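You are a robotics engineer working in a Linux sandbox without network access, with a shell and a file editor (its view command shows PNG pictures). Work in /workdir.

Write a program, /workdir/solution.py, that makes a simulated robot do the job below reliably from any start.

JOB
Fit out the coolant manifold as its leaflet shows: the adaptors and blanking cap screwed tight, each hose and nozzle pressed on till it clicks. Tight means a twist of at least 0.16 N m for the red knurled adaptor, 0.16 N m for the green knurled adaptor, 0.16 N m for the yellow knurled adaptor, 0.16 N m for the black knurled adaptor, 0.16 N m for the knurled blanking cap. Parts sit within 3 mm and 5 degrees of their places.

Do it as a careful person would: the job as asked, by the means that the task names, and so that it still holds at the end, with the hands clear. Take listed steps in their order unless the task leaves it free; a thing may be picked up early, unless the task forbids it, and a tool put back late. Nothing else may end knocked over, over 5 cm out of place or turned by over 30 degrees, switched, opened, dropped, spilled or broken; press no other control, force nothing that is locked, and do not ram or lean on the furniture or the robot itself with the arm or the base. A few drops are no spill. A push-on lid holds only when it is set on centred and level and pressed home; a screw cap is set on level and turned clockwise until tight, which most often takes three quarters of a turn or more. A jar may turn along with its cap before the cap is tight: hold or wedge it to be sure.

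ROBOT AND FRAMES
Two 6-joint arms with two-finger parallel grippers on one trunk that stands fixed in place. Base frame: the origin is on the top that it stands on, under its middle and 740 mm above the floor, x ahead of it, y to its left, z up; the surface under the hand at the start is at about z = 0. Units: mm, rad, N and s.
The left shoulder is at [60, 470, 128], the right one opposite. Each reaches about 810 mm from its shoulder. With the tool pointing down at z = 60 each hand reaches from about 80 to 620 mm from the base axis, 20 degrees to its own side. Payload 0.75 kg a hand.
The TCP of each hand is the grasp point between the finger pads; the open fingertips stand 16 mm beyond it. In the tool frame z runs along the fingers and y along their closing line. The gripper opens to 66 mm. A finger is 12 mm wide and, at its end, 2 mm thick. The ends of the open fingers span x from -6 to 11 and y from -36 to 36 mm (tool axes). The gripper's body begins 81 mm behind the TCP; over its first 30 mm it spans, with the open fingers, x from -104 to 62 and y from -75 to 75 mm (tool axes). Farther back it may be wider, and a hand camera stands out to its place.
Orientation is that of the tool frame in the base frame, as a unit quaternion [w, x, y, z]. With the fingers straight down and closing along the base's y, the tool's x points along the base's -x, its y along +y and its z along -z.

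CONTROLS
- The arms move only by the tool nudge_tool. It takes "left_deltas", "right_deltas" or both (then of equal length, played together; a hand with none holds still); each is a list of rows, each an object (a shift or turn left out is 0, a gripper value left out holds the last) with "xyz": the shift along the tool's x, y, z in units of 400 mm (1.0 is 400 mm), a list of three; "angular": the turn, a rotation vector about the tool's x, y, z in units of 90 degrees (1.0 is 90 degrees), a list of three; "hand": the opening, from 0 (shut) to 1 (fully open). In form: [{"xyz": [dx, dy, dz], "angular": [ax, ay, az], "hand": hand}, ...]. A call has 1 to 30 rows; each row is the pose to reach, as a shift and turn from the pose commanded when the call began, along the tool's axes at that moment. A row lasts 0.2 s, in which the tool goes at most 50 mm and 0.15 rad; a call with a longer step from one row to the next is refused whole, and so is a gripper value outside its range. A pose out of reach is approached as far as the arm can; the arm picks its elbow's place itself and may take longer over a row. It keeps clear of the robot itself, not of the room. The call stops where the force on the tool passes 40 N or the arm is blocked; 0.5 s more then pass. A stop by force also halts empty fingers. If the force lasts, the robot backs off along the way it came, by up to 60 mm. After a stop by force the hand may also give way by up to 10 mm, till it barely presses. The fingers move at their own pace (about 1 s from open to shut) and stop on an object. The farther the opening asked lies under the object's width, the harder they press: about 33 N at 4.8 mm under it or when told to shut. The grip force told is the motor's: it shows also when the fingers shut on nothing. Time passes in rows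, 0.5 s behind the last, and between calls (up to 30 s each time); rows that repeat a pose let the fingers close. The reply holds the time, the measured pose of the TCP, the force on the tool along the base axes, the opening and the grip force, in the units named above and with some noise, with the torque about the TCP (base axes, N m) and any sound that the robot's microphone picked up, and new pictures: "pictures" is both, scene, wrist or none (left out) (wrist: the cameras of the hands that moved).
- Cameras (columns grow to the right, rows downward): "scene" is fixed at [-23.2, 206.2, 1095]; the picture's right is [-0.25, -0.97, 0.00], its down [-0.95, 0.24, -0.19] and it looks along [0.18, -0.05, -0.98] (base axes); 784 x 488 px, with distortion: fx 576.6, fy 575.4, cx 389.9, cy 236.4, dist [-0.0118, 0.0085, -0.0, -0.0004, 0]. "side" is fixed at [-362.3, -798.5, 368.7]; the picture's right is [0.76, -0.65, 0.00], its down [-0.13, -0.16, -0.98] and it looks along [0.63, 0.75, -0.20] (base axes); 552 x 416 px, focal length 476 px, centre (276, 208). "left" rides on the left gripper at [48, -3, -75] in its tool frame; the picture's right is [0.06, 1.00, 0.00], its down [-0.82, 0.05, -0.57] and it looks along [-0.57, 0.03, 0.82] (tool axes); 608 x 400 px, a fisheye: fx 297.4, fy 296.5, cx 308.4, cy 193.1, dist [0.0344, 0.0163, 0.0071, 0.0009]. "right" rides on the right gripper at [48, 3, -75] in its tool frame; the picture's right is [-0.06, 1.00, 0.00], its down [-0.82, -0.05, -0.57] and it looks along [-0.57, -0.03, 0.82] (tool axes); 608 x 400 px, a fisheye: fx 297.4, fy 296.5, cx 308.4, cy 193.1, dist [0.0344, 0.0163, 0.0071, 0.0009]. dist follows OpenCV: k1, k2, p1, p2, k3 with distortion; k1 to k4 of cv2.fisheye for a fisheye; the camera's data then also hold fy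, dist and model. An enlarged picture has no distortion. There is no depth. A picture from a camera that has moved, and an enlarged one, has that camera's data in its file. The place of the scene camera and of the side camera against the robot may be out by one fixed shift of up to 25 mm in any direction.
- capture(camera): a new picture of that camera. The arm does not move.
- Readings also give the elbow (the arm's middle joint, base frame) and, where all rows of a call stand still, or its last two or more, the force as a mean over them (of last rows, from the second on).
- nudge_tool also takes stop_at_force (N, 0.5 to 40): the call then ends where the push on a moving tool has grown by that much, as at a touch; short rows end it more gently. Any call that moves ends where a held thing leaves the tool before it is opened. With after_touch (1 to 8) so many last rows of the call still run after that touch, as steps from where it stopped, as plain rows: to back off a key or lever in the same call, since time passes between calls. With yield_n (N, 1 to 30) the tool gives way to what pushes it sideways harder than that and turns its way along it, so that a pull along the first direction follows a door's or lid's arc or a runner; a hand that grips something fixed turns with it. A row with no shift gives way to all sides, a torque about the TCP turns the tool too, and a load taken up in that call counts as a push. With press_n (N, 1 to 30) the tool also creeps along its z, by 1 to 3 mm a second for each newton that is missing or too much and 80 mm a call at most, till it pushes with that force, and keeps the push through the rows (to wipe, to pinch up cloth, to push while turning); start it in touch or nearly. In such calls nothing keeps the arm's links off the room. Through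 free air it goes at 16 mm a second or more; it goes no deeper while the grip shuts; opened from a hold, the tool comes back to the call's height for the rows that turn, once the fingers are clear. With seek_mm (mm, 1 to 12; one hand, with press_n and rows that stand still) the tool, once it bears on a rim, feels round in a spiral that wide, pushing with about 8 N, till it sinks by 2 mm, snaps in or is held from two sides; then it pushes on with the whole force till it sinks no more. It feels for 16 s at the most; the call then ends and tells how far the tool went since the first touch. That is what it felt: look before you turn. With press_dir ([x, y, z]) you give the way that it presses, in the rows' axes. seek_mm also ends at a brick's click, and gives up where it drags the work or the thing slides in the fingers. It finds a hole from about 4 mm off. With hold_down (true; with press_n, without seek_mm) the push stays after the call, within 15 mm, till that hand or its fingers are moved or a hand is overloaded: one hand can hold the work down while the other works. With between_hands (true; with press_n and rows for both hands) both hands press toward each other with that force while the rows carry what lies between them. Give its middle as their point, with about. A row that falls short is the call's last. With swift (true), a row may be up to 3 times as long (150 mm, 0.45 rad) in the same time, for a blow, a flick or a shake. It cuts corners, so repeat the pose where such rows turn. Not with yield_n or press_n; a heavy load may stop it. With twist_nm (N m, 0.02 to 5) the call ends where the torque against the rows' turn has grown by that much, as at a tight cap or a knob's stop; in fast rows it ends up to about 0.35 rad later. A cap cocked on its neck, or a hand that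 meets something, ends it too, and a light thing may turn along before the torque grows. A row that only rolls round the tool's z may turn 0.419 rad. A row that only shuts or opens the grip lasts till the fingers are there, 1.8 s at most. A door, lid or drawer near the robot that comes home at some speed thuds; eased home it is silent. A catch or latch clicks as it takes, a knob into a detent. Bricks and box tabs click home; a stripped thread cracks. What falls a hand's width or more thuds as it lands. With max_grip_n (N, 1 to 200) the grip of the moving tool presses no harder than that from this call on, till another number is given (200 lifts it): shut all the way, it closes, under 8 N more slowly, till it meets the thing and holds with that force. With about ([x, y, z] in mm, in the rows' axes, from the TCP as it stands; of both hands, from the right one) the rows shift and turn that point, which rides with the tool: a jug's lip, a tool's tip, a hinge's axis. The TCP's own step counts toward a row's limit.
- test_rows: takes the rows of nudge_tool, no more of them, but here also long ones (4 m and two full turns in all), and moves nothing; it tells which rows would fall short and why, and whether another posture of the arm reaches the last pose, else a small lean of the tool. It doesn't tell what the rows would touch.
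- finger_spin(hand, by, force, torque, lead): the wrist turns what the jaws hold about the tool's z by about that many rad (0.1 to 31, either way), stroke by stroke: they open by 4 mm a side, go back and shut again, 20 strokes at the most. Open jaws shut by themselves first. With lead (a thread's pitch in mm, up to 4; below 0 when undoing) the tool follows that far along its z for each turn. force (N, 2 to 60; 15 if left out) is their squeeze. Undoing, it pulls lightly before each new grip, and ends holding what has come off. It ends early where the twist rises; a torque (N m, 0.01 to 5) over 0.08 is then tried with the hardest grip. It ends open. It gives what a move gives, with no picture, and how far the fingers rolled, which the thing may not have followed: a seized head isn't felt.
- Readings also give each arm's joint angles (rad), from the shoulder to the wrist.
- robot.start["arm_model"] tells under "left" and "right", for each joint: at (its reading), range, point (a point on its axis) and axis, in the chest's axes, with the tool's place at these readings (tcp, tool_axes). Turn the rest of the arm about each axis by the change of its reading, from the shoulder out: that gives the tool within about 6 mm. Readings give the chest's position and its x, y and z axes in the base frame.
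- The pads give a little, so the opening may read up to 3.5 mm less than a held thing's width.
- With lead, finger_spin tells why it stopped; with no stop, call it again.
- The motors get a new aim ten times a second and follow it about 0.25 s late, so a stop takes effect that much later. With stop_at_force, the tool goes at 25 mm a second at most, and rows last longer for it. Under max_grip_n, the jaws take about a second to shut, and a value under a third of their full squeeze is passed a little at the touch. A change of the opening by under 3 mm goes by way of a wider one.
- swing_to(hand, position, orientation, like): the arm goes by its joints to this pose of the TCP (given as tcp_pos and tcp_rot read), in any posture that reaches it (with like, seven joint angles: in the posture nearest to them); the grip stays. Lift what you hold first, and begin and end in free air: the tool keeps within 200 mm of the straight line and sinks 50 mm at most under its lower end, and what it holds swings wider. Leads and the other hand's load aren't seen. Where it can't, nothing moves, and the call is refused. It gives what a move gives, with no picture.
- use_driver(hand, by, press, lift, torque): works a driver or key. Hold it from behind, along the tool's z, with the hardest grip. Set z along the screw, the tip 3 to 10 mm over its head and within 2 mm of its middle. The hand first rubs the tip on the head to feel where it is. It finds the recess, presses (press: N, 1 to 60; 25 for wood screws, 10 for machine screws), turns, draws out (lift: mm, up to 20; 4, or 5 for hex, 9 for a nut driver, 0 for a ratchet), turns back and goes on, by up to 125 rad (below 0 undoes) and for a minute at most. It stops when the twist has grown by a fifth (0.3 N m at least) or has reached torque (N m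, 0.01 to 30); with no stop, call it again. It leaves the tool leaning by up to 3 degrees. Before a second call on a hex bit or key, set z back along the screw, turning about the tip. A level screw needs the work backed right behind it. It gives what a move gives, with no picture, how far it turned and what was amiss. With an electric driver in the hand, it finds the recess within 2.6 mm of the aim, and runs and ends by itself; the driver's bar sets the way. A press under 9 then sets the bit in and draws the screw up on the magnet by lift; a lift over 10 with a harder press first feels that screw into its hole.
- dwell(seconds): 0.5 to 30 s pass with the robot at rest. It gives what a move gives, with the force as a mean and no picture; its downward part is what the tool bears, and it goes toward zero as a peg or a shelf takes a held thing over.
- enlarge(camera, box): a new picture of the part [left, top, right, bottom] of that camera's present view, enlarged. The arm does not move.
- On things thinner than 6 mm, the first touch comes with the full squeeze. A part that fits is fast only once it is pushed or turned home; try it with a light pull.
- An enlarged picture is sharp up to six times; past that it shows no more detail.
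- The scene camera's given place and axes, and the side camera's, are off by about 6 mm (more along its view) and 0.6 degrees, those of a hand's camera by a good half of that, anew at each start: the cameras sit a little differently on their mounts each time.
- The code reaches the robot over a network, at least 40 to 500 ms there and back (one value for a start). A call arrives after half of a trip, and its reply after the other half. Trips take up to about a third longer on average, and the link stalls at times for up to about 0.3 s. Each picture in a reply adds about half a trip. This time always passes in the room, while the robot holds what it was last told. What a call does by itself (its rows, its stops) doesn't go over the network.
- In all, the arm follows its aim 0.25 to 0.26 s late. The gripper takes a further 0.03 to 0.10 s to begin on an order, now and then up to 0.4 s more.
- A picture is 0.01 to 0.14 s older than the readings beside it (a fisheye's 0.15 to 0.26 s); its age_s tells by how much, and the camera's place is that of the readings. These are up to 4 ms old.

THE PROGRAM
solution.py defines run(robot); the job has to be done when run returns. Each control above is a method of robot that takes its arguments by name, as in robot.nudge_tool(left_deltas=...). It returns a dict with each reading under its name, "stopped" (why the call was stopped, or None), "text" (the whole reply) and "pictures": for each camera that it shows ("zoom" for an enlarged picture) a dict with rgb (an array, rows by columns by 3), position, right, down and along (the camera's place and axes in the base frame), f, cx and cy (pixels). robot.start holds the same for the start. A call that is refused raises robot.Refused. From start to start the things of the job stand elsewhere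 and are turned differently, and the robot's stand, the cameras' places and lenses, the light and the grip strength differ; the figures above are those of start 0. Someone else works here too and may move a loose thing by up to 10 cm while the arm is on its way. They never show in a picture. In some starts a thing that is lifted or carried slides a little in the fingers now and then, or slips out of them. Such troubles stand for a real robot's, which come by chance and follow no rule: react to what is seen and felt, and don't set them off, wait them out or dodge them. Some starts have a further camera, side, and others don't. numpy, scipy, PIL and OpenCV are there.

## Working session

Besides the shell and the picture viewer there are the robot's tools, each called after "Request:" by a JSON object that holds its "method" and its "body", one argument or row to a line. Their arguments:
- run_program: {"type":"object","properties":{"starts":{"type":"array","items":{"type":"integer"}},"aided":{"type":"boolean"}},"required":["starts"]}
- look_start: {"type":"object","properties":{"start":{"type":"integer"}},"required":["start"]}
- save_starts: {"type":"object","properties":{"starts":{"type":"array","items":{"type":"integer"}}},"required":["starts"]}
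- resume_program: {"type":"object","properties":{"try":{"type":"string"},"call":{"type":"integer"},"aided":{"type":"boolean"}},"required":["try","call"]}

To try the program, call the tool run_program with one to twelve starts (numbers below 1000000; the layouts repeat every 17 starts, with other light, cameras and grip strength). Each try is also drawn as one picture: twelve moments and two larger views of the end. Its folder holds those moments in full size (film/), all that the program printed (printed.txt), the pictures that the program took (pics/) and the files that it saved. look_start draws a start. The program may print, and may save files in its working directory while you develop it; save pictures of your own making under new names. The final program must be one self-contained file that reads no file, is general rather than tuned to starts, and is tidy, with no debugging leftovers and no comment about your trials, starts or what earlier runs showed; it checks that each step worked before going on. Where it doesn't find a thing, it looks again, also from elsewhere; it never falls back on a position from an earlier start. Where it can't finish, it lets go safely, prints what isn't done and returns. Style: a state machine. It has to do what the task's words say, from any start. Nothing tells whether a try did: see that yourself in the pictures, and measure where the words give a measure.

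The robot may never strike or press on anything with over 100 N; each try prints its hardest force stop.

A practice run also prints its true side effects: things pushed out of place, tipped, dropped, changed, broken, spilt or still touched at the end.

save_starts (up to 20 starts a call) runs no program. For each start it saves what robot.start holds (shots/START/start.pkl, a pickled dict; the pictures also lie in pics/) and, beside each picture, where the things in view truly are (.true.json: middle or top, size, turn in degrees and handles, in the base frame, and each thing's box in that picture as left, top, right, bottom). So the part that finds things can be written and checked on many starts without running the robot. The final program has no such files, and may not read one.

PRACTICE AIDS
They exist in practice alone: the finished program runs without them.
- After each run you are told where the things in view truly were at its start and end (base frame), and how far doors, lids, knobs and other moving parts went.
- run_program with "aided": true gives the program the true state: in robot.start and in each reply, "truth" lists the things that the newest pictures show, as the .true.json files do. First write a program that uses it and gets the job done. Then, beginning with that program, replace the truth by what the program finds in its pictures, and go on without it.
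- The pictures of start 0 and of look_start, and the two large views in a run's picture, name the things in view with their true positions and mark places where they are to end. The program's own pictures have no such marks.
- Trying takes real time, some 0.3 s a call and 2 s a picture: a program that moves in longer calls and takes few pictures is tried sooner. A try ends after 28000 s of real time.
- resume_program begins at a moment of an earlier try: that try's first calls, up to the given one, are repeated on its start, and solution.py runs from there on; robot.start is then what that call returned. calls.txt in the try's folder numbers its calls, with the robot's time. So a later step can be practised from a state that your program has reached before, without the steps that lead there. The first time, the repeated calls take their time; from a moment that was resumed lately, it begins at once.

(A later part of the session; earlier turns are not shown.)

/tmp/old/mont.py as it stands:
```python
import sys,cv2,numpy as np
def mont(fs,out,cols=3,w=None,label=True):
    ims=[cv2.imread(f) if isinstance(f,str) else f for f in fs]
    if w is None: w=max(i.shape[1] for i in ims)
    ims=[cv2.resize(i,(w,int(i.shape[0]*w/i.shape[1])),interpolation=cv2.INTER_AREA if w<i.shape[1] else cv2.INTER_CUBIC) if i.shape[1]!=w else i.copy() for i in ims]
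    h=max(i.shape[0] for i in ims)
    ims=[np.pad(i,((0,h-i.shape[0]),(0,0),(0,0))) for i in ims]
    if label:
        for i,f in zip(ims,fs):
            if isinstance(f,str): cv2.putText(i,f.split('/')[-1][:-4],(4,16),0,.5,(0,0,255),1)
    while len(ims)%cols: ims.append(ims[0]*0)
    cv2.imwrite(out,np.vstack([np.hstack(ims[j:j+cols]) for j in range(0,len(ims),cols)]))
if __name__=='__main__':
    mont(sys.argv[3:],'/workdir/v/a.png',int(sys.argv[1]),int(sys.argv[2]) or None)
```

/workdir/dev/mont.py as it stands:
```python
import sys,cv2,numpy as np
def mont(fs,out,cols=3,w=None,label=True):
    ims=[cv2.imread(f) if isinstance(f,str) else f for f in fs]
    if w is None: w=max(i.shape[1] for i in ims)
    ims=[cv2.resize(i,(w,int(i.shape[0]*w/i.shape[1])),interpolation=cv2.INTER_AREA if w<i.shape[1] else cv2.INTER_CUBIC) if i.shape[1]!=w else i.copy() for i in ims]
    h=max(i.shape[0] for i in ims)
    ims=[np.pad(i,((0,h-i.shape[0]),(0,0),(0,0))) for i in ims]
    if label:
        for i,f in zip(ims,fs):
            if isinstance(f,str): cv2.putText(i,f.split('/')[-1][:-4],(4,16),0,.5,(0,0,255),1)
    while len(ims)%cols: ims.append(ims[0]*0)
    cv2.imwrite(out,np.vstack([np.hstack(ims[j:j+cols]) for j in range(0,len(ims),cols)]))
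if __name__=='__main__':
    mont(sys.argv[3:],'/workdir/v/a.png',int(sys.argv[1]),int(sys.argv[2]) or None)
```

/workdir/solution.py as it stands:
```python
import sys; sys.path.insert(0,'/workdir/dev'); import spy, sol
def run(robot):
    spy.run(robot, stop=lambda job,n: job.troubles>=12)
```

Request:
{"method": "run_program", "body": {
  "starts": [81,98,115,103,94,97,95,90,91,93],
  "aided": true
}}

```text
start 81: the program ran to its end; ended at 1871 s after 1132 calls; force stops 0; side effects: none; picture: runs/041_start81/film.png
truly, at the start (base frame, mm): red knurled adaptor middle [222.0, -34.0, 16.0], turned -57.0 degrees; longest hose middle [444.0, -208.0, 60.0], turned -98.0 degrees; cone nozzle middle [433.0, -41.0, 18.0], turned 13.0 degrees; green knurled adaptor middle [495.0, 54.0, 16.0], turned 56.0 degrees; medium hose middle [278.0, -207.0, 42.0], turned 68.0 degrees; needle nozzle middle [537.0, -219.0, 8.0], turned 131.0 degrees; yellow knurled adaptor middle [164.0, 65.0, 16.0], turned 154.0 degrees; short hose middle [474.0, -3.0, 22.0], turned -160.0 degrees; flare nozzle middle [269.0, -113.0, 18.0], turned -152.0 degrees; black knurled adaptor middle [325.0, 309.0, 20.0], turned 57.0 degrees; long hose middle [213.0, 20.0, 39.0], turned -158.0 degrees; stub nozzle middle [166.0, -175.0, 12.0], turned 102.0 degrees; knurled blanking cap middle [416.0, 2.0, 9.0], turned 59.0 degrees; fittings board middle [363.0, 229.0, 9.0], turned -96.0 degrees; hose board middle [351.0, -226.0, 10.0], turned -98.0 degrees; red spacer middle [290.0, -385.0, 21.0], turned -90.0 degrees
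truly, at the end (base frame, mm): red knurled adaptor middle [335.0, 128.0, 58.0], turned -180.0 degrees; longest hose middle [335.0, 128.0, 113.0], turned -142.0 degrees; cone nozzle middle [335.0, 128.0, 171.0], turned 151.0 degrees; green knurled adaptor middle [335.0, 74.0, 58.0], turned 176.0 degrees; medium hose middle [335.0, 74.0, 95.0], turned 88.0 degrees; needle nozzle middle [335.0, 74.0, 143.0], turned -88.0 degrees; yellow knurled adaptor middle [335.0, -34.0, 58.0], turned 115.0 degrees; short hose middle [335.0, -34.0, 87.0], turned -155.0 degrees; flare nozzle middle [335.0, -34.0, 118.0], turned 139.0 degrees; black knurled adaptor middle [335.0, -88.0, 58.0], turned -107.0 degrees; long hose middle [335.0, -88.0, 104.0], turned -178.0 degrees; stub nozzle middle [335.0, -88.0, 147.0], turned 95.0 degrees; knurled blanking cap middle [345.0, -152.0, 13.0], turned 49.0 degrees; blue spacer middle [290.0, -465.0, 20.0], turned -90.0 degrees; red spacer middle [290.0, -385.0, 21.0], turned -90.0 degrees; brass bush middle [375.0, -465.0, 26.0], turned -90.0 degrees
carry, blanking cap: stopped in row 5 (left hand): the held thing left the tool; the commanded pose is now the
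carry, longest hose: it can't be made out in the fingers
carry, longest hose: it can't be made out in the fingers
carry, longest hose: it can't be made out in the fingers
carry, longest hose: it can't be made out in the fingers
calls 1132 t 1870.6 real 2549 fitted 12 clicks 13 pops 5 MB 272

start 98: the program ran to its end; ended at 1489 s after 1010 calls; force stops 0; side effects: none; picture: runs/041_start98/film.png
truly, at the start (base frame, mm): red knurled adaptor middle [222.0, -34.0, 16.0], turned -57.0 degrees; longest hose middle [444.0, -208.0, 60.0], turned -98.0 degrees; cone nozzle middle [433.0, -41.0, 18.0], turned 14.0 degrees; green knurled adaptor middle [495.0, 54.0, 16.0], turned 56.0 degrees; medium hose middle [278.0, -207.0, 42.0], turned 68.0 degrees; needle nozzle middle [537.0, -219.0, 8.0], turned 131.0 degrees; yellow knurled adaptor middle [164.0, 65.0, 16.0], turned 154.0 degrees; short hose middle [474.0, -3.0, 22.0], turned -160.0 degrees; flare nozzle middle [269.0, -113.0, 18.0], turned -152.0 degrees; black knurled adaptor middle [325.0, 309.0, 20.0], turned 57.0 degrees; long hose middle [213.0, 20.0, 39.0], turned -158.0 degrees; stub nozzle middle [166.0, -175.0, 12.0], turned 102.0 degrees; knurled blanking cap middle [416.0, 2.0, 9.0], turned 59.0 degrees; hose board middle [351.0, -226.0, 10.0], turned -98.0 degrees; fittings board middle [362.0, 229.0, 9.0], turned -96.0 degrees; coolant header leaflet middle [629.0, 20.0, 133.0], turned -90.0 degrees
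truly, at the end (base frame, mm): red knurled adaptor middle [335.0, 128.0, 58.0], turned -169.0 degrees; longest hose middle [335.0, 128.0, 113.0], turned -69.0 degrees; cone nozzle middle [335.0, 128.0, 171.0], turned 171.0 degrees; green knurled adaptor middle [335.0, 74.0, 58.0], turned 41.0 degrees; medium hose middle [335.0, 74.0, 95.0], turned 71.0 degrees; needle nozzle middle [335.0, 74.0, 143.0], turned -98.0 degrees; yellow knurled adaptor middle [335.0, -34.0, 58.0], turned 112.0 degrees; short hose middle [335.0, -34.0, 87.0], turned -143.0 degrees; flare nozzle middle [335.0, -34.0, 118.0], turned -141.0 degrees; black knurled adaptor middle [335.0, -88.0, 58.0], turned -124.0 degrees; long hose middle [335.0, -88.0, 104.0], turned -173.0 degrees; stub nozzle middle [335.0, -88.0, 147.0], turned 97.0 degrees; knurled blanking cap middle [335.0, 20.0, 51.0], turned 22.0 degrees; blue spacer middle [290.0, -465.0, 20.0], turned -90.0 degrees; red spacer middle [290.0, -385.0, 21.0], turned -90.0 degrees; brass bush middle [375.0, -465.0, 26.0], turned -90.0 degrees
calls 1010 t 1488.7 real 1958 fitted 13 clicks 13 pops 5 MB 213

start 115: the program ran to its end; ended at 1404 s after 979 calls; force stops 0; side effects: none; picture: runs/041_start115/film.png
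truly, at the start (base frame, mm): red knurled adaptor middle [222.0, -34.0, 16.0], turned -57.0 degrees; longest hose middle [444.0, -208.0, 60.0], turned -98.0 degrees; cone nozzle middle [433.0, -41.0, 18.0], turned 13.0 degrees; green knurled adaptor middle [495.0, 54.0, 16.0], turned 56.0 degrees; medium hose middle [278.0, -207.0, 42.0], turned 68.0 degrees; needle nozzle middle [537.0, -219.0, 8.0], turned 131.0 degrees; yellow knurled adaptor middle [164.0, 65.0, 16.0], turned 154.0 degrees; short hose middle [474.0, -3.0, 22.0], turned -160.0 degrees; flare nozzle middle [269.0, -113.0, 18.0], turned -152.0 degrees; black knurled adaptor middle [325.0, 309.0, 20.0], turned 57.0 degrees; long hose middle [213.0, 20.0, 39.0], turned -158.0 degrees; stub nozzle middle [166.0, -175.0, 12.0], turned 102.0 degrees; knurled blanking cap middle [416.0, 2.0, 9.0], turned 59.0 degrees; fittings board middle [363.0, 229.0, 9.0], turned -96.0 degrees; hose board middle [351.0, -226.0, 10.0], turned -98.0 degrees; coolant header leaflet middle [629.0, 20.0, 133.0], turned -90.0 degrees
truly, at the end (base frame, mm): red knurled adaptor middle [335.0, 128.0, 58.0], turned -173.0 degrees; longest hose middle [335.0, 128.0, 113.0], turned -63.0 degrees; cone nozzle middle [335.0, 128.0, 171.0], turned 169.0 degrees; green knurled adaptor middle [335.0, 74.0, 58.0], turned 42.0 degrees; medium hose middle [335.0, 74.0, 95.0], turned 75.0 degrees; needle nozzle middle [335.0, 74.0, 143.0], turned -97.0 degrees; yellow knurled adaptor middle [335.0, -34.0, 58.0], turned 119.0 degrees; short hose middle [335.0, -34.0, 87.0], turned -155.0 degrees; flare nozzle middle [335.0, -34.0, 118.0], turned -141.0 degrees; black knurled adaptor middle [335.0, -88.0, 58.0], turned -105.0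 degrees; long hose middle [335.0, -88.0, 104.0], turned -177.0 degrees; stub nozzle middle [335.0, -88.0, 147.0], turned 91.0 degrees; knurled blanking cap middle [335.0, 20.0, 51.0], turned 36.0 degrees; blue spacer middle [290.0, -465.0, 20.0], turned -90.0 degrees; red spacer middle [290.0, -385.0, 21.0], turned -90.0 degrees; brass bush middle [375.0, -465.0, 26.0], turned -90.0 degrees
calls 979 t 1404.1 real 1955 fitted 13 clicks 12 pops 4 MB 216

start 103: the program ran to its end; ended at 1515 s after 917 calls; force stops 0; side effects: none; picture: runs/041_start103/film.png
truly, at the start (base frame, mm): red knurled adaptor middle [400.0, 58.0, 16.0], turned 116.0 degrees; longest hose middle [483.0, -158.0, 60.0], turned -87.0 degrees; cone nozzle middle [477.0, -34.0, 18.0], turned -128.0 degrees; green knurled adaptor middle [510.0, 317.0, 16.0], turned -80.0 degrees; medium hose middle [247.0, -4.0, 30.0], turned -37.0 degrees; needle nozzle middle [354.0, -290.0, 25.0], turned -144.0 degrees; yellow knurled adaptor middle [504.0, 29.0, 16.0], turned -86.0 degrees; short hose middle [297.0, -191.0, 34.0], turned 125.0 degrees; flare nozzle middle [447.0, 55.0, 18.0], turned 11.0 degrees; black knurled adaptor middle [241.0, 149.0, 16.0], turned 175.0 degrees; long hose middle [421.0, -92.0, 10.0], turned -178.0 degrees; stub nozzle middle [275.0, -297.0, 12.0], turned 33.0 degrees; knurled blanking cap middle [168.0, 248.0, 9.0], turned 67.0 degrees; hose board middle [394.0, -192.0, 10.0], turned -87.0 degrees; fittings board middle [377.0, 255.0, 9.0], turned -92.0 degrees; coolant header leaflet middle [629.0, 20.0, 133.0], turned -90.0 degrees
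truly, at the end (base frame, mm): red knurled adaptor middle [335.0, 128.0, 58.0], turned 56.0 degrees; longest hose middle [335.0, 128.0, 113.0], turned -44.0 degrees; cone nozzle middle [335.0, 128.0, 171.0], turned 1.0 degrees; green knurled adaptor middle [335.0, 74.0, 58.0], turned -160.0 degrees; medium hose middle [335.0, 74.0, 95.0], turned -30.0 degrees; needle nozzle middle [335.0, 74.0, 143.0], turned 10.0 degrees; yellow knurled adaptor middle [335.0, -34.0, 58.0], turned -106.0 degrees; short hose middle [335.0, -34.0, 87.0], turned 131.0 degrees; flare nozzle middle [335.0, -34.0, 118.0], turned -7.0 degrees; black knurled adaptor middle [335.0, -88.0, 58.0], turned 14.0 degrees; long hose middle [335.0, -88.0, 104.0], turned 163.0 degrees; stub nozzle middle [335.0, -88.0, 147.0], turned 39.0 degrees; knurled blanking cap middle [335.0, 20.0, 51.0], turned 76.0 degrees; blue spacer middle [290.0, -465.0, 20.0], turned -90.0 degrees; red spacer middle [290.0, -385.0, 21.0], turned -90.0 degrees; brass bush middle [375.0, -465.0, 26.0], turned -90.0 degrees
calls 917 t 1514.4 real 2077 fitted 13 clicks 12 pops 4 MB 217

start 94: the program ran to its end; ended at 1537 s after 1020 calls; force stops 0; side effects: none; picture: runs/041_start94/film.png
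truly, at the start (base frame, mm): red knurled adaptor middle [334.0, 281.0, 28.0], turned 96.0 degrees; longest hose middle [369.0, -143.0, 60.0], turned -90.0 degrees; cone nozzle middle [247.0, -164.0, 30.0], turned -32.0 degrees; green knurled adaptor middle [442.0, 194.0, 16.0], turned 5.0 degrees; medium hose middle [431.0, -187.0, 10.0], turned 92.0 degrees; needle nozzle middle [370.0, 84.0, 25.0], turned -39.0 degrees; yellow knurled adaptor middle [129.0, 239.0, 16.0], turned 63.0 degrees; short hose middle [292.0, -261.0, 22.0], turned -141.0 degrees; flare nozzle middle [143.0, -156.0, 18.0], turned 153.0 degrees; black knurled adaptor middle [348.0, 4.0, 16.0], turned -67.0 degrees; long hose middle [231.0, -70.0, 39.0], turned -118.0 degrees; stub nozzle middle [98.0, -214.0, 11.0], turned 69.0 degrees; knurled blanking cap middle [226.0, 51.0, 9.0], turned -108.0 degrees; hose board middle [279.0, -173.0, 10.0], turned -90.0 degrees; fittings board middle [325.0, 315.0, 9.0], turned -95.0 degrees; coolant header leaflet middle [576.0, 34.0, 133.0], turned -90.0 degrees
truly, at the end (base frame, mm): red knurled adaptor middle [285.0, 178.0, 58.0], turned 82.0 degrees; longest hose middle [285.0, 178.0, 113.0], turned -74.0 degrees; cone nozzle middle [285.0, 178.0, 171.0], turned 141.0 degrees; green knurled adaptor middle [285.0, 124.0, 58.0], turned 3.0 degrees; medium hose middle [285.0, 124.0, 95.0], turned -73.0 degrees; needle nozzle middle [285.0, 124.0, 143.0], turned -76.0 degrees; yellow knurled adaptor middle [285.0, 16.0, 58.0], turned 68.0 degrees; short hose middle [285.0, 16.0, 87.0], turned -157.0 degrees; flare nozzle middle [285.0, 16.0, 118.0], turned 85.0 degrees; black knurled adaptor middle [285.0, -38.0, 58.0], turned -37.0 degrees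; long hose middle [285.0, -38.0, 104.0], turned -90.0 degrees; stub nozzle middle [285.0, -38.0, 147.0], turned 156.0 degrees; knurled blanking cap middle [285.0, 70.0, 51.0], turned -155.0 degrees; brass bush middle [325.0, -415.0, 26.0], turned -90.0 degrees; blue spacer middle [240.0, -415.0, 20.0], turned -90.0 degrees; wheel arbor middle [405.0, -335.0, 104.0], turned -90.0 degrees
calls 1020 t 1536.6 real 2049 fitted 13 clicks 13 pops 5 MB 221

start 97: the program ran to its end; ended at 1310 s after 923 calls; force stops 0; side effects: none; picture: runs/041_start97/film.png
truly, at the start (base frame, mm): red knurled adaptor middle [389.0, 143.0, 13.0], turned -163.0 degrees; longest hose middle [440.0, -175.0, 60.0], turned -90.0 degrees; cone nozzle middle [208.0, -149.0, 18.0], turned -143.0 degrees; green knurled adaptor middle [444.0, 226.0, 28.0], turned 89.0 degrees; medium hose middle [413.0, -282.0, 30.0], turned 125.0 degrees; needle nozzle middle [181.0, -51.0, 25.0], turned 46.0 degrees; yellow knurled adaptor middle [206.0, 68.0, 16.0], turned -136.0 degrees; short hose middle [203.0, -218.0, 10.0], turned -78.0 degrees; flare nozzle middle [499.0, -221.0, 18.0], turned 65.0 degrees; black knurled adaptor middle [173.0, 316.0, 16.0], turned -178.0 degrees; long hose middle [222.0, -56.0, 39.0], turned 15.0 degrees; stub nozzle middle [178.0, -206.0, 12.0], turned 131.0 degrees; knurled blanking cap middle [367.0, 345.0, 9.0], turned -99.0 degrees; wheel arbor middle [455.0, -385.0, 104.0], turned -90.0 degrees; brass bush middle [375.0, -465.0, 26.0], turned -90.0 degrees; knurled nut middle [455.0, -465.0, 20.0], turned -90.0 degrees
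truly, at the end (base frame, mm): red knurled adaptor middle [335.0, 128.0, 58.0], turned 20.0 degrees; longest hose middle [335.0, 128.0, 113.0], turned -58.0 degrees; cone nozzle middle [335.0, 128.0, 171.0], turned -45.0 degrees; green knurled adaptor middle [335.0, 74.0, 58.0], turned 43.0 degrees; medium hose middle [335.0, 74.0, 95.0], turned -95.0 degrees; needle nozzle middle [335.0, 74.0, 143.0], turned 61.0 degrees; yellow knurled adaptor middle [335.0, -34.0, 58.0], turned -162.0 degrees; short hose middle [335.0, -34.0, 87.0], turned -103.0 degrees; flare nozzle middle [335.0, -34.0, 118.0], turned 140.0 degrees; black knurled adaptor middle [335.0, -88.0, 58.0], turned -43.0 degrees; long hose middle [335.0, -88.0, 104.0], turned 47.0 degrees; stub nozzle middle [335.0, -88.0, 147.0], turned 116.0 degrees; knurled blanking cap middle [335.0, 20.0, 51.0], turned -177.0 degrees; blue spacer middle [290.0, -465.0, 20.0], turned -90.0 degrees; red spacer middle [290.0, -385.0, 21.0], turned -90.0 degrees; brass bush middle [375.0, -465.0, 26.0], turned -90.0 degrees
calls 923 t 1310.3 real 1828 fitted 13 clicks 12 pops 4 MB 226

start 95: the program ran to its end; ended at 1918 s after 1153 calls; force stops 0; side effects: none; picture: runs/041_start95/film.png
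truly, at the start (base frame, mm): red knurled adaptor middle [514.0, 276.0, 16.0], turned 116.0 degrees; longest hose middle [440.0, -175.0, 60.0], turned -90.0 degrees; cone nozzle middle [530.0, -233.0, 9.0], turned 101.0 degrees; green knurled adaptor middle [184.0, 251.0, 16.0], turned 90.0 degrees; medium hose middle [423.0, 68.0, 30.0], turned -148.0 degrees; needle nozzle middle [442.0, -46.0, 25.0], turned 53.0 degrees; yellow knurled adaptor middle [216.0, 245.0, 13.0], turned 91.0 degrees; short hose middle [191.0, 70.0, 22.0], turned 111.0 degrees; flare nozzle middle [458.0, -300.0, 18.0], turned 99.0 degrees; black knurled adaptor middle [459.0, 166.0, 16.0], turned 88.0 degrees; long hose middle [287.0, -296.0, 39.0], turned 62.0 degrees; stub nozzle middle [210.0, -224.0, 12.0], turned -34.0 degrees; knurled blanking cap middle [192.0, -7.0, 9.0], turned 110.0 degrees; brass bush middle [375.0, -465.0, 26.0], turned -90.0 degrees; knurled nut middle [455.0, -465.0, 20.0], turned -90.0 degrees; wheel arbor middle [455.0, -385.0, 104.0], turned -90.0 degrees
truly, at the end (base frame, mm): red knurled adaptor middle [335.0, 128.0, 58.0], turned 162.0 degrees; longest hose middle [335.0, 128.0, 113.0], turned -67.0 degrees; cone nozzle middle [335.0, 128.0, 171.0], turned -49.0 degrees; green knurled adaptor middle [335.0, 74.0, 58.0], turned 66.0 degrees; medium hose middle [335.0, 74.0, 95.0], turned -155.0 degrees; needle nozzle middle [335.0, 74.0, 143.0], turned 23.0 degrees; yellow knurled adaptor middle [335.0, -34.0, 58.0], turned 14.0 degrees; short hose middle [335.0, -34.0, 87.0], turned 93.0 degrees; flare nozzle middle [335.0, -34.0, 118.0], turned -174.0 degrees; black knurled adaptor middle [335.0, -88.0, 58.0], turned 75.0 degrees; long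 hose middle [335.0, -88.0, 104.0], turned 67.0 degrees; stub nozzle middle [335.0, -88.0, 147.0], turned 23.0 degrees; knurled blanking cap middle [335.0, 20.0, 51.0], turned 129.0 degrees; blue spacer middle [290.0, -465.0, 20.0], turned -90.0 degrees; red spacer middle [290.0, -385.0, 21.0], turned -90.0 degrees; brass bush middle [375.0, -465.0, 26.0], turned -90.0 degrees
approach, red adaptor: the red adaptor isn't where it was
grasp, yellow adaptor: it can't be made out in the fingers
carry, yellow adaptor: it can't be made out in the fingers
carry, yellow adaptor: it can't be made out in the fingers
carry, yellow adaptor: it can't be made out in the fingers
seat, black adaptor: a pose is out of reach
calls 1153 t 1917.9 real 2486 fitted 13 clicks 12 pops 4 MB 256

start 90: the program ran to its end; ended at 1431 s after 1016 calls; force stops 0; side effects: none; picture: runs/041_start90/film.png
truly, at the start (base frame, mm): red knurled adaptor middle [180.0, -31.0, 16.0], turned 19.0 degrees; longest hose middle [369.0, -126.0, 60.0], turned -87.0 degrees; cone nozzle middle [481.0, -232.0, 18.0], turned -171.0 degrees; green knurled adaptor middle [270.0, 383.0, 16.0], turned -107.0 degrees; medium hose middle [450.0, 9.0, 30.0], turned 29.0 degrees; needle nozzle middle [292.0, 103.0, 25.0], turned -14.0 degrees; yellow knurled adaptor middle [465.0, 133.0, 16.0], turned -59.0 degrees; short hose middle [237.0, 144.0, 22.0], turned 83.0 degrees; flare nozzle middle [414.0, 89.0, 18.0], turned 130.0 degrees; black knurled adaptor middle [225.0, 188.0, 16.0], turned -36.0 degrees; long hose middle [227.0, 55.0, 39.0], turned -53.0 degrees; stub nozzle middle [214.0, -249.0, 11.0], turned 14.0 degrees; knurled blanking cap middle [173.0, 207.0, 9.0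], turned 150.0 degrees; brass bush middle [375.0, -415.0, 26.0], turned -90.0 degrees; wheel arbor middle [455.0, -335.0, 104.0], turned -90.0 degrees; knurled nut middle [455.0, -415.0, 20.0], turned -90.0 degrees
truly, at the end (base frame, mm): red knurled adaptor middle [335.0, 178.0, 58.0], turned 61.0 degrees; longest hose middle [335.0, 178.0, 113.0], turned -115.0 degrees; cone nozzle middle [335.0, 178.0, 171.0], turned -106.0 degrees; green knurled adaptor middle [335.0, 124.0, 58.0], turned -107.0 degrees; medium hose middle [335.0, 124.0, 95.0], turned 18.0 degrees; needle nozzle middle [335.0, 124.0, 143.0], turned -78.0 degrees; yellow knurled adaptor middle [335.0, 16.0, 58.0], turned -73.0 degrees; short hose middle [335.0, 16.0, 87.0], turned 89.0 degrees; flare nozzle middle [335.0, 16.0, 118.0], turned 69.0 degrees; black knurled adaptor middle [335.0, -38.0, 58.0], turned -26.0 degrees; long hose middle [335.0, -38.0, 104.0], turned -60.0 degrees; stub nozzle middle [335.0, -38.0, 147.0], turned -77.0 degrees; knurled blanking cap middle [335.0, 70.0, 51.0], turned 165.0 degrees; blue spacer middle [290.0, -415.0, 20.0], turned -90.0 degrees; brass bush middle [375.0, -415.0, 26.0], turned -90.0 degrees; red spacer middle [290.0, -335.0, 21.0], turned -90.0 degrees
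calls 1016 t 1430.8 real 2007 fitted 13 clicks 12 pops 4 MB 230

start 91: the program ran to its end; ended at 1524 s after 977 calls; force stops 0; side effects: none; picture: runs/041_start91/film.png
truly, at the start (base frame, mm): red knurled adaptor middle [246.0, 184.0, 28.0], turned -59.0 degrees; longest hose middle [419.0, -170.0, 60.0], turned -90.0 degrees; cone nozzle middle [436.0, -99.0, 18.0], turned 34.0 degrees; green knurled adaptor middle [174.0, -25.0, 16.0], turned -50.0 degrees; medium hose middle [279.0, -292.0, 30.0], turned -6.0 degrees; needle nozzle middle [299.0, 51.0, 25.0], turned 142.0 degrees; yellow knurled adaptor middle [460.0, 66.0, 16.0], turned -173.0 degrees; short hose middle [452.0, -38.0, 22.0], turned -99.0 degrees; flare nozzle middle [323.0, -133.0, 27.0], turned 42.0 degrees; black knurled adaptor middle [302.0, 368.0, 16.0], turned 135.0 degrees; long hose middle [498.0, -138.0, 39.0], turned -179.0 degrees; stub nozzle middle [276.0, -7.0, 12.0], turned 108.0 degrees; knurled blanking cap middle [468.0, 6.0, 9.0], turned 24.0 degrees; fittings board middle [302.0, 242.0, 9.0], turned -87.0 degrees; hose board middle [329.0, -200.0, 10.0], turned -90.0 degrees; coolant header leaflet middle [599.0, 153.0, 133.0], turned -89.0 degrees
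truly, at the end (base frame, mm): red knurled adaptor middle [335.0, 128.0, 58.0], turned -42.0 degrees; longest hose middle [335.0, 128.0, 113.0], turned -70.0 degrees; cone nozzle middle [335.0, 128.0, 171.0], turned 1.0 degrees; green knurled adaptor middle [335.0, 74.0, 58.0], turned -38.0 degrees; medium hose middle [335.0, 74.0, 95.0], turned 141.0 degrees; needle nozzle middle [335.0, 74.0, 143.0], turned 59.0 degrees; yellow knurled adaptor middle [335.0, -34.0, 58.0], turned 178.0 degrees; short hose middle [335.0, -34.0, 87.0], turned -87.0 degrees; flare nozzle middle [335.0, -34.0, 118.0], turned -139.0 degrees; black knurled adaptor middle [335.0, -88.0, 58.0], turned -108.0 degrees; long hose middle [335.0, -88.0, 104.0], turned 87.0 degrees; stub nozzle middle [335.0, -88.0, 147.0], turned -121.0 degrees; knurled blanking cap middle [335.0, 20.0, 51.0], turned 123.0 degrees; blue spacer middle [290.0, -465.0, 20.0], turned -90.0 degrees; red spacer middle [290.0, -385.0, 21.0], turned -90.0 degrees; brass bush middle [375.0, -465.0, 26.0], turned -90.0 degrees
snap, medium hose: it didn't click on
calls 977 t 1524.4 real 2063 fitted 13 clicks 12 pops 4 MB 229

start 93: the program ran to its end; ended at 1547 s after 956 calls; force stops 0; side effects: none; picture: runs/041_start93/film.png
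truly, at the start (base frame, mm): red knurled adaptor middle [460.0, 287.0, 28.0], turned -162.0 degrees; longest hose middle [336.0, -186.0, 60.0], turned -83.0 degrees; cone nozzle middle [244.0, -106.0, 18.0], turned -117.0 degrees; green knurled adaptor middle [240.0, 66.0, 16.0], turned -35.0 degrees; medium hose middle [181.0, -307.0, 30.0], turned 31.0 degrees; needle nozzle middle [373.0, -23.0, 25.0], turned -102.0 degrees; yellow knurled adaptor middle [162.0, 45.0, 16.0], turned -35.0 degrees; short hose middle [492.0, -33.0, 22.0], turned -139.0 degrees; flare nozzle middle [451.0, 118.0, 18.0], turned -173.0 degrees; black knurled adaptor middle [234.0, 369.0, 16.0], turned 68.0 degrees; long hose middle [374.0, -131.0, 39.0], turned 2.0 degrees; stub nozzle middle [480.0, -291.0, 12.0], turned 162.0 degrees; knurled blanking cap middle [379.0, 142.0, 12.0], turned 43.0 degrees; wheel arbor middle [455.0, -385.0, 104.0], turned -90.0 degrees; brass bush middle [375.0, -465.0, 26.0], turned -90.0 degrees; knurled nut middle [455.0, -465.0, 20.0], turned -90.0 degrees
truly, at the end (base frame, mm): red knurled adaptor middle [335.0, 128.0, 58.0], turned 169.0 degrees; longest hose middle [335.0, 128.0, 113.0], turned -81.0 degrees; cone nozzle middle [335.0, 128.0, 171.0], turned -93.0 degrees; green knurled adaptor middle [335.0, 74.0, 58.0], turned -23.0 degrees; medium hose middle [335.0, 74.0, 95.0], turned -165.0 degrees; needle nozzle middle [335.0, 74.0, 143.0], turned 52.0 degrees; yellow knurled adaptor middle [335.0, -34.0, 58.0], turned -59.0 degrees; short hose middle [335.0, -34.0, 87.0], turned -125.0 degrees; flare nozzle middle [335.0, -34.0, 118.0], turned 165.0 degrees; black knurled adaptor middle [335.0, -88.0, 58.0], turned -172.0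 degrees; long hose middle [335.0, -88.0, 104.0], turned -40.0 degrees; stub nozzle middle [335.0, -88.0, 147.0], turned -179.0 degrees; knurled blanking cap middle [335.0, 20.0, 51.0], turned -28.0 degrees; blue spacer middle [290.0, -465.0, 20.0], turned -90.0 degrees; red spacer middle [290.0, -385.0, 21.0], turned -90.0 degrees; address label middle [238.0, 650.0, 75.0], turned -90.0 degrees
calls 956 t 1547.0 real 1908 fitted 13 clicks 12 pops 4 MB 213
```

```bash
cd /workdir; cp dev/final_039.py solution.py; grep -n "cap\|TROUBLE\|SURVEY\|found\|where\|Not done" runs/041_start81/log.txt | cut -c1-230 | head -90
```

```text
1:[0 0] SURVEY 
2:[57 150]  found [('needle nozzle', 'loose', 0.72, 104), ('black adaptor', 'loose', 0.77, 30)]
66:[244 461]  plan blanking cap left at [417.9  -3.4  -0.5] tilt 0 lean 15 h 10 open 46.0 cost 0.6 0.3 fit
67:[244 461] APPROACH blanking cap
72:[253 473] GRASP blanking cap
77:[261 481] CARRY blanking cap
79:[262 484] TROUBLE stopped in row 5 (left hand): the held thing left the tool; the commanded pose is now the measured one
80:[262 484] PRINT carry, blanking cap: stopped in row 5 (left hand): the held thing left the tool; the commanded pose is now the measured one
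81:[262 484] RECOVER blanking cap
82:[264 488] SURVEY 
83:[324 643]  found [('needle nozzle', 'loose', 0.75, 104), ('blanking cap', 'loose', 0.52, 104), ('black adaptor', 'loose', 0.78, 30)]
84:[324 643]   where blanking cap loose [ 346.5 -159.    12.7] t104 true [345.0, -151.0, 13.0] 89
98:[343 696]   look v0.69 s0.98 inhand [ 0.8  0.1 18.5] d[-0.1  0.   0. ] ax[ 0.5 -0. ] err[-1.   0.2  1.5] tilt 0.4/1 z63 [('blanking cap', 1.0, 0.32)]
102:[355 708]   look v1.00 s0.98 err[-0.8  0.3  0.5] tilt 0.1/0 z18 [('blanking cap', 1.0, 0.32)]
130:[397 759]   look v1.00 s0.79 err[ 0.1  0.1 -0.5] tilt 0.2/0 z62 yaw114 [('blanking cap', 0.84, 0.45)]
160:[486 898]   look v1.00 s0.81 err[-0.4  0.1 -0.3] tilt 0.8/0 z62 yaw-107 [('blanking cap', 1.0, 0.43)]
212:[590 1036]   look v0.67 s0.90 inhand [ 1.3 -0.1 19.5] d[0.1 0.  0.1] ax[0.5 0.6] err[-0.4  0.7  0.8] tilt 1.8/2 z122 [('blanking cap', 1.0, 0.43)]
233:[628 1085] TROUBLE it can't be made out in the fingers
239:[632 1092] TROUBLE it can't be made out in the fingers
245:[636 1097] TROUBLE it can't be made out in the fingers
251:[641 1107] TROUBLE it can't be made out in the fingers
255:[659 1126] SURVEY 
256:[721 1285]  found [('longest hose', 'loose', 0.85, 90), ('needle nozzle', 'loose', 0.72, 104), ('blanking cap', 'loose', 0.58, 105)]
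257:[721 1285]   where longest hose loose [251.2  40.6  10.3] t90 true [249.0, 43.0, 10.0] 90
258:[721 1285]   where blanking cap loose [ 346.9 -159.5   14.6] t105 true [345.0, -152.0, 13.0] 89
259:[721 1285]   where flare nozzle loose [245.5 -73.3  18.4] t0 true [246.0, -70.0, 18.0] 0
510:[1132 1871] PRINT Not done: the blanking cap is loose, not fitted.
```

```bash
cd /workdir; grep -n "TROUBLE" -B9 runs/041_start95/log.txt | cut -c1-230 | head -110
```

```text
1-[0 0] SURVEY 
2-[54 150]  found [('cone nozzle', 'loose', 0.9, 110), ('yellow adaptor', 'loose', 0.8, 91)]
3-[54 150] CHOOSE  real 461
4-[54 150]  plan red adaptor left at [511.8 280.9  -0. ] tilt 0 lean -0 h 10 open 46.0 cost 0.2 0.0 fit
5-[54 150] APPROACH red adaptor
6-[57 174]   settle1.5 n1 [-0.2  4.8 -4.8] -> [-0.1  0.2 -0.2] ax0.1
7-[58 174]   look v1.00 s0.00 err[-53.4   9.1  -0.3] tilt 0.1/0 z16 
8:[58 174] TROUBLE the red adaptor isn't where it was
--
112-[363 737]   settle1.5 n2 [-0.6 -3.7  2.5] -> [ 0.  -0.2  2. ] ax0.4
113-[364 737]   look v0.85 s0.92 err[-3.2 -0.2 -0.1] tilt 89.9/90 z13 
114-[365 739]   settle1.5 n1 [-0.5  0.7 34.3] -> [0.7 0.6 0.6] ax0.7
115-[366 739]   look v1.00 s0.93 err[-3.7 -0.5 -0.1] tilt 89.8/90 z13 
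116-[366 739] GRASP yellow adaptor
117-[373 746]   lower n7 [ 0.1 -1.2 -1.3] ax0.8 [17.6 12.1  9.7  7.   4.8  2.5  1.  -1.6]
118-[376 749]   settle0.7 n3 [ 0.1 -1.2 -1.3] -> [ 0.5  0.4 -2.5] ax0.6
119-[379 753]   look v0.85 s0.10 inhand [-9.8 -0.1 16.8] d[-0.5 -0.1 -0.3] ax[40.4  0.1] err[-2.9 -0.7 12.2] tilt 88.9/88 z51 
120-[380 753]   look v0.70 s0.32 inhand [-11.    0.1   9.7] d[0.1 0.1 2.6] ax[57.3  0. ] err[-3.5  0.3  6.4] tilt 134.3/88 z52 
121:[380 753] TROUBLE it can't be made out in the fingers
122-[380 753] PRINT grasp, yellow adaptor: it can't be made out in the fingers
123-[380 753] RECOVER yellow adaptor
124-[381 756] CARRY yellow adaptor
125-[383 761]   look v0.72 s0.26 inhand [-11.3   0.1   9.3] d[-0.2  0.1  2.2] ax[57.3  0. ] err[ 5.  -3.1  5. ] tilt 89.6/42 z44 
126-[384 761]   look v0.71 s0.32 inhand [-12.2   0.1  22. ] d[-1.1  0.1 14.8] ax[55.4  0. ] err[ 6.2 -3.6 -3.4] tilt 73.4/42 z44 
127:[384 761] TROUBLE it can't be made out in the fingers
128-[384 761] PRINT carry, yellow adaptor: it can't be made out in the fingers
129-[384 761] RECOVER yellow adaptor
130-[385 764] CARRY yellow adaptor
131-[387 765]   look v0.70 s0.28 inhand [-11.2   0.    9.6] d[0. 0. 2.] ax[57.3  0. ] err[ 5.  -3.3  5.9] tilt 88.8/44 z51 
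132-[388 765]   look v0.70 s0.33 inhand [-11.9   0.1  20.6] d[-0.8  0.1 13. ] ax[55.4  0. ] err[ 6.1 -3.4 -2.4] tilt 75.3/44 z52 
133:[388 765] TROUBLE it can't be made out in the fingers
134-[388 765] PRINT carry, yellow adaptor: it can't be made out in the fingers
135-[388 765] RECOVER yellow adaptor
136-[389 769] CARRY yellow adaptor
137-[391 770]   look v0.70 s0.27 inhand [-11.2   0.    9.4] d[0.  0.  1.8] ax[57.3  0. ] err[ 4.9 -2.8  5.3] tilt 89.8/45 z59 
138-[392 770]   look v0.70 s0.33 inhand [-11.7   0.1  20.2] d[-0.6  0.1 12.6] ax[55.4  0. ] err[ 5.9 -3.2 -1.7] tilt 76.0/45 z59 
139:[392 770] TROUBLE it can't be made out in the fingers
--
184-[547 1073]   look v1.00 s0.94 err[-0.4  1.9 -0.4] tilt 0.2/0 z16 
185-[547 1073] GRASP black adaptor
186-[552 1078]   lower n5 [-1.   0.6  0.9] ax0.7 [14.8 14.1 11.2  8.   6.4  0.8]
187-[553 1079]   settle0.7 n1 [-1.   0.6  0.9] -> [-0.1 -0.2  0.3] ax0.7
188-[556 1083]   look v0.83 s0.87 inhand [-1.5  0.1 19.1] d[-0.6  0.1 -0.8] ax[15.9 -0.2] err[-0.5  2.   0.7] tilt 0.7/1 z54 
189-[556 1083]  opening 24.6
190-[556 1083] CARRY black adaptor
191-[559 1093]   look v0.66 s0.79 inhand [-0.8  0.2 18.8] d[ 0.7  0.1 -0.4] ax[11.4 -0.2] err[-0.3 -0.6  2. ] tilt 5.2/2 z116 
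192-[559 1093] SEAT black adaptor
193:[559 1093] TROUBLE a pose is out of reach
```

```bash
cd /workdir; sed -n 222,260p runs/041_start81/log.txt | cut -c1-230; sed -n 495,510p runs/041_start81/log.txt | cut -c1-200; echo; sed -n 139,200p runs/041_start95/log.txt | cut -c1-200; python3 dev/mont.py 2 608 runs/041_start95/k0379.jpg runs/041_start95/pics/*379*.png runs/041_start81/k0627.jpg runs/041_start81/k0628.jpg 2>&1 | tail -1; ls runs/041_start95/pics | head -80 | tr '\n' ' '
```

```text
[611 1061]   look v0.70 s0.97 err[-0.7 -1.3  0.4] tilt 0.1/0 z60 
[613 1065]   settle1.5 n2 [ 0.1 -0.7 82.7] -> [ 0.5 -0.4 -0.1] ax0.4
[614 1065]   look v1.00 s0.77 err[-1.4 -1.3  0.4] tilt 0.1/0 z60 
[614 1065] GRASP longest hose
[620 1070]   lower n6 [ 0.1 -0.1  0.4] ax0.8 [17.2 12.9  8.6  5.8  4.8  3.2  0.5]
[623 1075]   look v0.65 s0.25 inhand [14.2  0.1 31. ] d[ 0.7  0.1 -0.3] ax[-25.2   0.9] err[-5.5 -1.3  6.4] tilt 3.1/1 z147 
[624 1075]   look v0.83 s0.46 inhand [-13.9   0.7  29.4] d[-0.9  0.7 -0.3] ax[35.  -0.6] err[-22.6  -3.7  -7.9] tilt 66.9/1 z148 
[624 1075]  opening 18.6
[624 1075] CARRY longest hose
[627 1085]   look v0.85 s0.24 inhand [-14.6   1.1  29.4] d[-0.7  0.4  0. ] ax[36.2 -0.6] err[15.7 12.2 17. ] tilt 2.5/66 z137 
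[628 1085]   look v1.00 s0.32 inhand [-12.8   0.9  34.8] d[-2.5  0.2  3. ] ax[26.3 -0.6] err[11.6  8.9 12.8] tilt 9.4/66 z137 
[628 1085] TROUBLE it can't be made out in the fingers
[628 1085] PRINT carry, longest hose: it can't be made out in the fingers
[628 1085] RECOVER longest hose
[629 1088] CARRY longest hose
[631 1092]   look v1.00 s0.26 inhand [-10.6   0.7  31.4] d[-0.2 -0.1 -0.3] ax[26.9 -0.7] err[16.5  2.1 13.9] tilt 0.3/57 z83 
[632 1092]   look v0.82 s0.36 inhand [-5.5  0.3 36.7] d[ 1.7 -0.4  3.5] ax[16.3 -1.1] err[14.   2.7 10.7] tilt 11.3/57 z83 
[632 1092] TROUBLE it can't be made out in the fingers
[632 1092] PRINT carry, longest hose: it can't be made out in the fingers
[632 1092] RECOVER longest hose
[633 1095] CARRY longest hose
[635 1097]   look v0.83 s0.31 inhand [-4.8  0.5 34.9] d[ 2.3 -0.2  1.7] ax[17.  -0.8] err[13.8 -5.7 10.4] tilt 2.4/49 z88 
[636 1097]   look v0.66 s0.22 inhand [-3.9  0.9 37.5] d[-0.9  0.1  3.1] ax[ 5.9 -0.4] err[ 6.7 -2.4  7. ] tilt 13.8/49 z88 
[636 1097] TROUBLE it can't be made out in the fingers
[636 1097] PRINT carry, longest hose: it can't be made out in the fingers
[636 1097] RECOVER longest hose
[637 1100] CARRY longest hose
[640 1107]   look v0.58 s0.30 inhand [-2.4  0.8 35.1] d[0.6 0.1 0.7] ax[7.3 0.5] err[-9.2  2.8  9.3] tilt 2.0/39 z93 
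[641 1107]   look v0.63 s0.27 inhand [-1.7  0.6 35.5] d[-0.4 -0.1  0.9] ax[ 2.9 -0.7] err[-6.1  1.6  7.8] tilt 6.5/39 z94 
[641 1107] TROUBLE it can't be made out in the fingers
[641 1107] PRINT carry, longest hose: it can't be made out in the fingers
[641 1107] RECOVER longest hose
[657 1122]   lower n16 [1.8 0.6 6.3] ax3.4 [56.8 55.3 53.3 46.1 38.6 35.4 28.2 25.8 21.5 14.7 12.5  6.7  6.3  6.2  6.1  5.8  5.9]
[659 1126] SURVEY 
[721 1285]  found [('longest hose', 'loose', 0.85, 90), ('needle nozzle', 'loose', 0.72, 104), ('blanking cap', 'loose', 0.58, 105)]
[721 1285]   where longest hose loose [251.2  40.6  10.3] t90 true [249.0, 43.0, 10.0] 90
[721 1285]   where blanking cap loose [ 346.9 -159.5   14.6] t105 true [345.0, -152.0, 13.0] 89
[721 1285]   where flare nozzle loose [245.5 -73.3  18.4] t0 true [246.0, -70.0, 18.0] 0
[721 1285] CHOOSE  real 1872
[1109 1829] REPRESS 
[1109 1829]  plan longest hose left at [338.2 124.1  64.2] tilt 0 lean 15 h 42 open 41.5 cost 1.2 1.2 fit
[1109 1829] APPROACH longest hose
[1113 1838]   look v0.64 s0.91 err[ 1.5 -0.3 -0.2] tilt 0.4/0 z113 
[1114 1842]   settle1.5 n1 [-0.1  2.1 90.5] -> [-0.7 -0.   0.9] ax0.3
[1115 1842]   look v0.69 s0.87 err[ 1.2  0.1 -0.3] tilt 0.3/0 z113 
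[1115 1842] GRASP longest hose
[1121 1847]   lower n6 [-0.  -0.5  1. ] ax0.3 [19.  14.3  9.5  9.1  5.6  3.9  1.2]
[1122 1849]    reply  heard: snap
[1122 1849]  opening 19.2
[1122 1849] SNAP longest hose
[1128 1863] VERIFY longest hose
[1129 1863]   look v0.68 s0.96 err[ 1.1  0.2 -0.4] tilt 0.3/0 z113 
[1129 1863] CHOOSE  real 2544
[1129 1863] FINISH 
[1132 1871] PRINT Not done: the blanking cap is loose, not fitted.

[392 770] TROUBLE it can't be made out in the fingers
[392 770] PRINT carry, yellow adaptor: it can't be made out in the fingers
[392 770] RECOVER yellow adaptor
[404 783]   lower n12 [ 1.9 -1.1 16.8] ax1.8 [56.  53.2 50.9 44.5 39.6 34.7 32.6 26.1 21.4 17.  16.9 16.7 16.5]
[406 787] SURVEY 
[451 910]  found [('cone nozzle', 'loose', 0.94, 110)]
[451 910]   where yellow adaptor loose [224.1 -51.1  15.8] t0 true [226.0, -52.0, 16.0] 0
[451 910] CHOOSE  real 1371
[451 910]  plan yellow adaptor right at [224.2 -51.1   0.3] tilt 0 lean -0 h 10 open 46.0 cost 0.2 0.0 fit
[451 910] APPROACH yellow adaptor
[454 926]   settle1.5 n1 [-2.  -1.2  3.8] -> [-1.  -0.5  2.6] ax0.2
[455 926]   look v1.00 s0.95 err[-0.3 -0.8 -0. ] tilt 0.2/0 z16 
[457 930]   settle1.5 n2 [-2.1 -0.1 34.4] -> [ 0.   0.6 -2.3] ax0.4
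[458 930]   look v1.00 s0.98 err[-0.  -0.8  0. ] tilt 0.2/0 z16 
[458 930] GRASP yellow adaptor
[462 934]   lower n4 [-0.1 -1.2  0.1] ax0.5 [15.4  9.7  5.4  3.7  0.1]
[463 935]   settle0.7 n1 [-0.1 -1.2  0.1] -> [0.1 0.3 0. ] ax0.4
[466 938]   look v0.70 s0.96 inhand [ 1.6 -0.1 20.5] d[-0.5 -0.1  0.7] ax[-0.4 -0.2] err[ 0.8 -0.9 -0.1] tilt 0.9/1 z60 
[466 938]  opening 25.1
[466 938] CARRY yellow adaptor
[468 941]   look v0.72 s0.86 inhand [ 1.6 -0.1 20.2] d[ 0.  -0.  -0.4] ax[ 0.2 -0.1] err[-0.7 -0.8  1.6] tilt 0.9/0 z109 
[468 941] SEAT yellow adaptor
[469 943]   settle2 n1 [-1.4  0.7 28.4] -> [-0.2  1.3  1.8] ax0.2
[470 943]   look v0.72 s0.69 inhand [ 1.8 -0.1 19.8] d[ 0.2  0.  -0.4] ax[ 0.2 -0.1] err[-0.  -1.2  1.5] tilt 1.3/1 z83 
[480 953]   lower n10 [-0.7  0.2  4.7] ax0.5 [26.1 19.8 12.8 10.5  8.2  6.9  5.   5.   4.8  4.7  4.7]
[482 957] VERIFY yellow adaptor
[483 957]   look v1.00 s0.98 err[-0.2 -0.8  0.3] tilt 0.3/0 z62 yaw33 
[483 957] SCREW yellow adaptor
[487 967]   look v1.00 s0.79 err[-0.2 -0.7 -0.3] tilt 0.0/0 z62 yaw33 
[489 971]   settle0.9 n2 [ 0.9 -0.8 49.8] -> [-0.4 -0.4  1.5] ax0.2
[496 984]   settle0.9 n2 [-0.8 -0.7 -1.4] -> [-0.5 -0.  -0.4] ax0.3
[503 997]   settle0.9 n3 [0.  1.1 1.1] -> [ 0.  -0.5  0.9] ax0.4
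[508 1008]   settle0.9 n1 [-1.3 -1.3 -0.3] -> [-0.4 -0.   2.2] ax0.4
[523 1032]   tighten from 18.2 0.03 -0.01 0.04 0.15 0.25 0.25 0.18 0.15 0.16 0.22 =0.25 moved [ 3.5 -5.   0.2]
[526 1037]   settle0.9 n1 [ 1.  -1.5  1.2] -> [ 0.3 -0.3  2.2] ax0.6
[535 1050]   tighten from 19.7 0.21 0.13 0.20 0.27 0.31 0.07 0.16 0.15 =0.27 moved [ 4.4 -2.4  0.1]
[537 1054]  turned 20.6
[537 1054] VERIFY yellow adaptor
[538 1054]   look v1.00 s0.82 err[-0.4 -0.2 -1.6] tilt 0.2/0 z58 yaw14 
[538 1054] CHOOSE  real 1515
[538 1054]  plan black adaptor left at [457.6 170.2  -0.1] tilt 0 lean -15 h 10 open 46.0 cost 0.5 0.8 fit
[538 1054] APPROACH black adaptor
[543 1070]   settle1.5 n1 [1.6 0.6 0.8] -> [1.1 1.  1.3] ax0.3
[544 1070]   look v1.00 s0.95 err[-0.5  1.8 -0.4] tilt 0.2/0 z16 
[546 1073]   settle1.5 n2 [ 3.3  1.1 32.4] -> [-0.   0.  -2.9] ax0.6
[547 1073]   look v1.00 s0.94 err[-0.4  1.9 -0.4] tilt 0.2/0 z16 
[547 1073] GRASP black adaptor
[552 1078]   lower n5 [-1.   0.6  0.9] ax0.7 [14.8 14.1 11.2  8.   6.4  0.8]
[553 1079]   settle0.7 n1 [-1.   0.6  0.9] -> [-0.1 -0.2  0.3] ax0.7
[556 1083]   look v0.83 s0.87 inhand [-1.5  0.1 19.1] d[-0.6  0.1 -0.8] ax[15.9 -0.2] err[-0.5  2.   0.7] tilt 0.7/1 z54 
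[556 1083]  opening 24.6
[556 1083] CARRY black adaptor
[559 1093]   look v0.66 s0.79 inhand [-0.8  0.2 18.8] d[ 0.7  0.1 -0.4] ax[11.4 -0.2] err[-0.3 -0.6  2. ] tilt 5.2/2 z116 
[559 1093] SEAT black adaptor
[559 1093] TROUBLE a pose is out of reach
[559 1093] PRINT seat, black adaptor: a pose is out of reach
[559 1093] RECOVER black adaptor
[560 1095] CARRY black adaptor
[563 1103]   look v0.67 s0.81 inhand [-0.9  0.2 18.8] d[-0.1  0.   0. ] ax[11.  -0.2] err[ 0.6 -1.2  0.9] tilt 0.4/4 z59 
[563 1103] SET_DOWN black adaptor
[564 1105]   settle4 n1 [ 2.1  0.4 29.9] -> [-0.4 -0.9  4. ] ax0.1
[574 1114]   lower n10 [-1.1 -2.   5.8] ax0.4 [23.9 18.8 13.8  9.8  8.3  7.   6.7  5.7  5.7  5.7  5.7]
AttributeError: 'NoneType' object has no attribute 'shape'
000_left.json 000_left.png 000_right.json 000_right.png 000_scene.json 000_scene.png 000_side.json 000_side.png 004_scene.json 004_scene.png 005_zoom.json 005_zoom.png 006_zoom.json 006_zoom.png 007_zoom.json 007_zoom.png 008_zoom.json 008_zoom.png 012_left.json 012_left.png 015_left.json 015_left.png 017_left.json 017_left.png 020_left.json 020_left.png 024_left.json 024_left.png 027_left.json 027_left.png 032_right.json 032_right.png 035_right.json 035_right.png 037_right.json 037_right.png 040_right.json 040_right.png 044_right.json 044_right.png 047_right.json 047_right.png 050_right.json 050_right.png 054_right.json 054_right.png 057_right.json 057_right.png 059_right.json 059_right.png 066_left.json 066_left.png 068_left.json 068_left.png 071_left.json 071_left.png 076_left.json 076_left.png 079_scene.json 079_scene.png 080_zoom.json 080_zoom.png 081_zoom.json 081_zoom.png 082_zoom.json 082_zoom.png 083_zoom.json 083_zoom.png 086_left.json 086_left.png 088_left.json 088_left.png 091_left.json 091_left.png 093_left.json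 093_left.png 097_left.json 097_left.png 099_left.json 099_left.png 
```

```bash
cd /workdir; python3 dev/mont.py 2 608 runs/041_start95/k0366.jpg runs/041_start95/k0379.jpg runs/041_start81/k0623.jpg runs/041_start81/k0624.jpg runs/040_start75/$(cd runs/040_start75; ls k*.jpg | sed -n 3p) runs/041_start95/k0380.jpg; cat dev/relook.py
```

```text
# loads a look dump: job, truth, picture (before absorb)
import sys; sys.path.insert(0,'/workdir/dev')
import spy; from sol import *
def relook(path):
    job,truth,lab,v=spy.load(path); pic=Picture.__new__(Picture); vars(pic).update(v); pic.lab=lab.astype(np.float32); e=job.bench.estimate; e.prior=getattr(e,"prior",np.ones(len(e.x))); return job,truth,pic
def crop(pic,part,size=130,out=420,pose=None,gamma=.6):
    pic.pose=pic.camera.pose; pose=pose or part.pose
    im=((cv2.cvtColor(pic.lab,cv2.COLOR_LAB2BGR).clip(0,1))**gamma*255).astype(np.uint8); s=Sighting(pic,part.shape,pose,part)
    c=(s.pixels.min(0)+s.pixels.max(0))/2; k=out/size; M=np.array([[k,0,out/2-k*c[0]],[0,k,out/2-k*c[1]]]); im=cv2.warpAffine(im,M,(out,out),flags=cv2.INTER_CUBIC)
    for u,w in zip(s.pixels,s.find_edges(1.2)[1]): cv2.circle(im,tuple(np.round((M@np.r_[u,1])*16).astype(int)),20,(255,0,255) if w<.5 else (255,255,0),-1,cv2.LINE_AA,4)
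    return im
```

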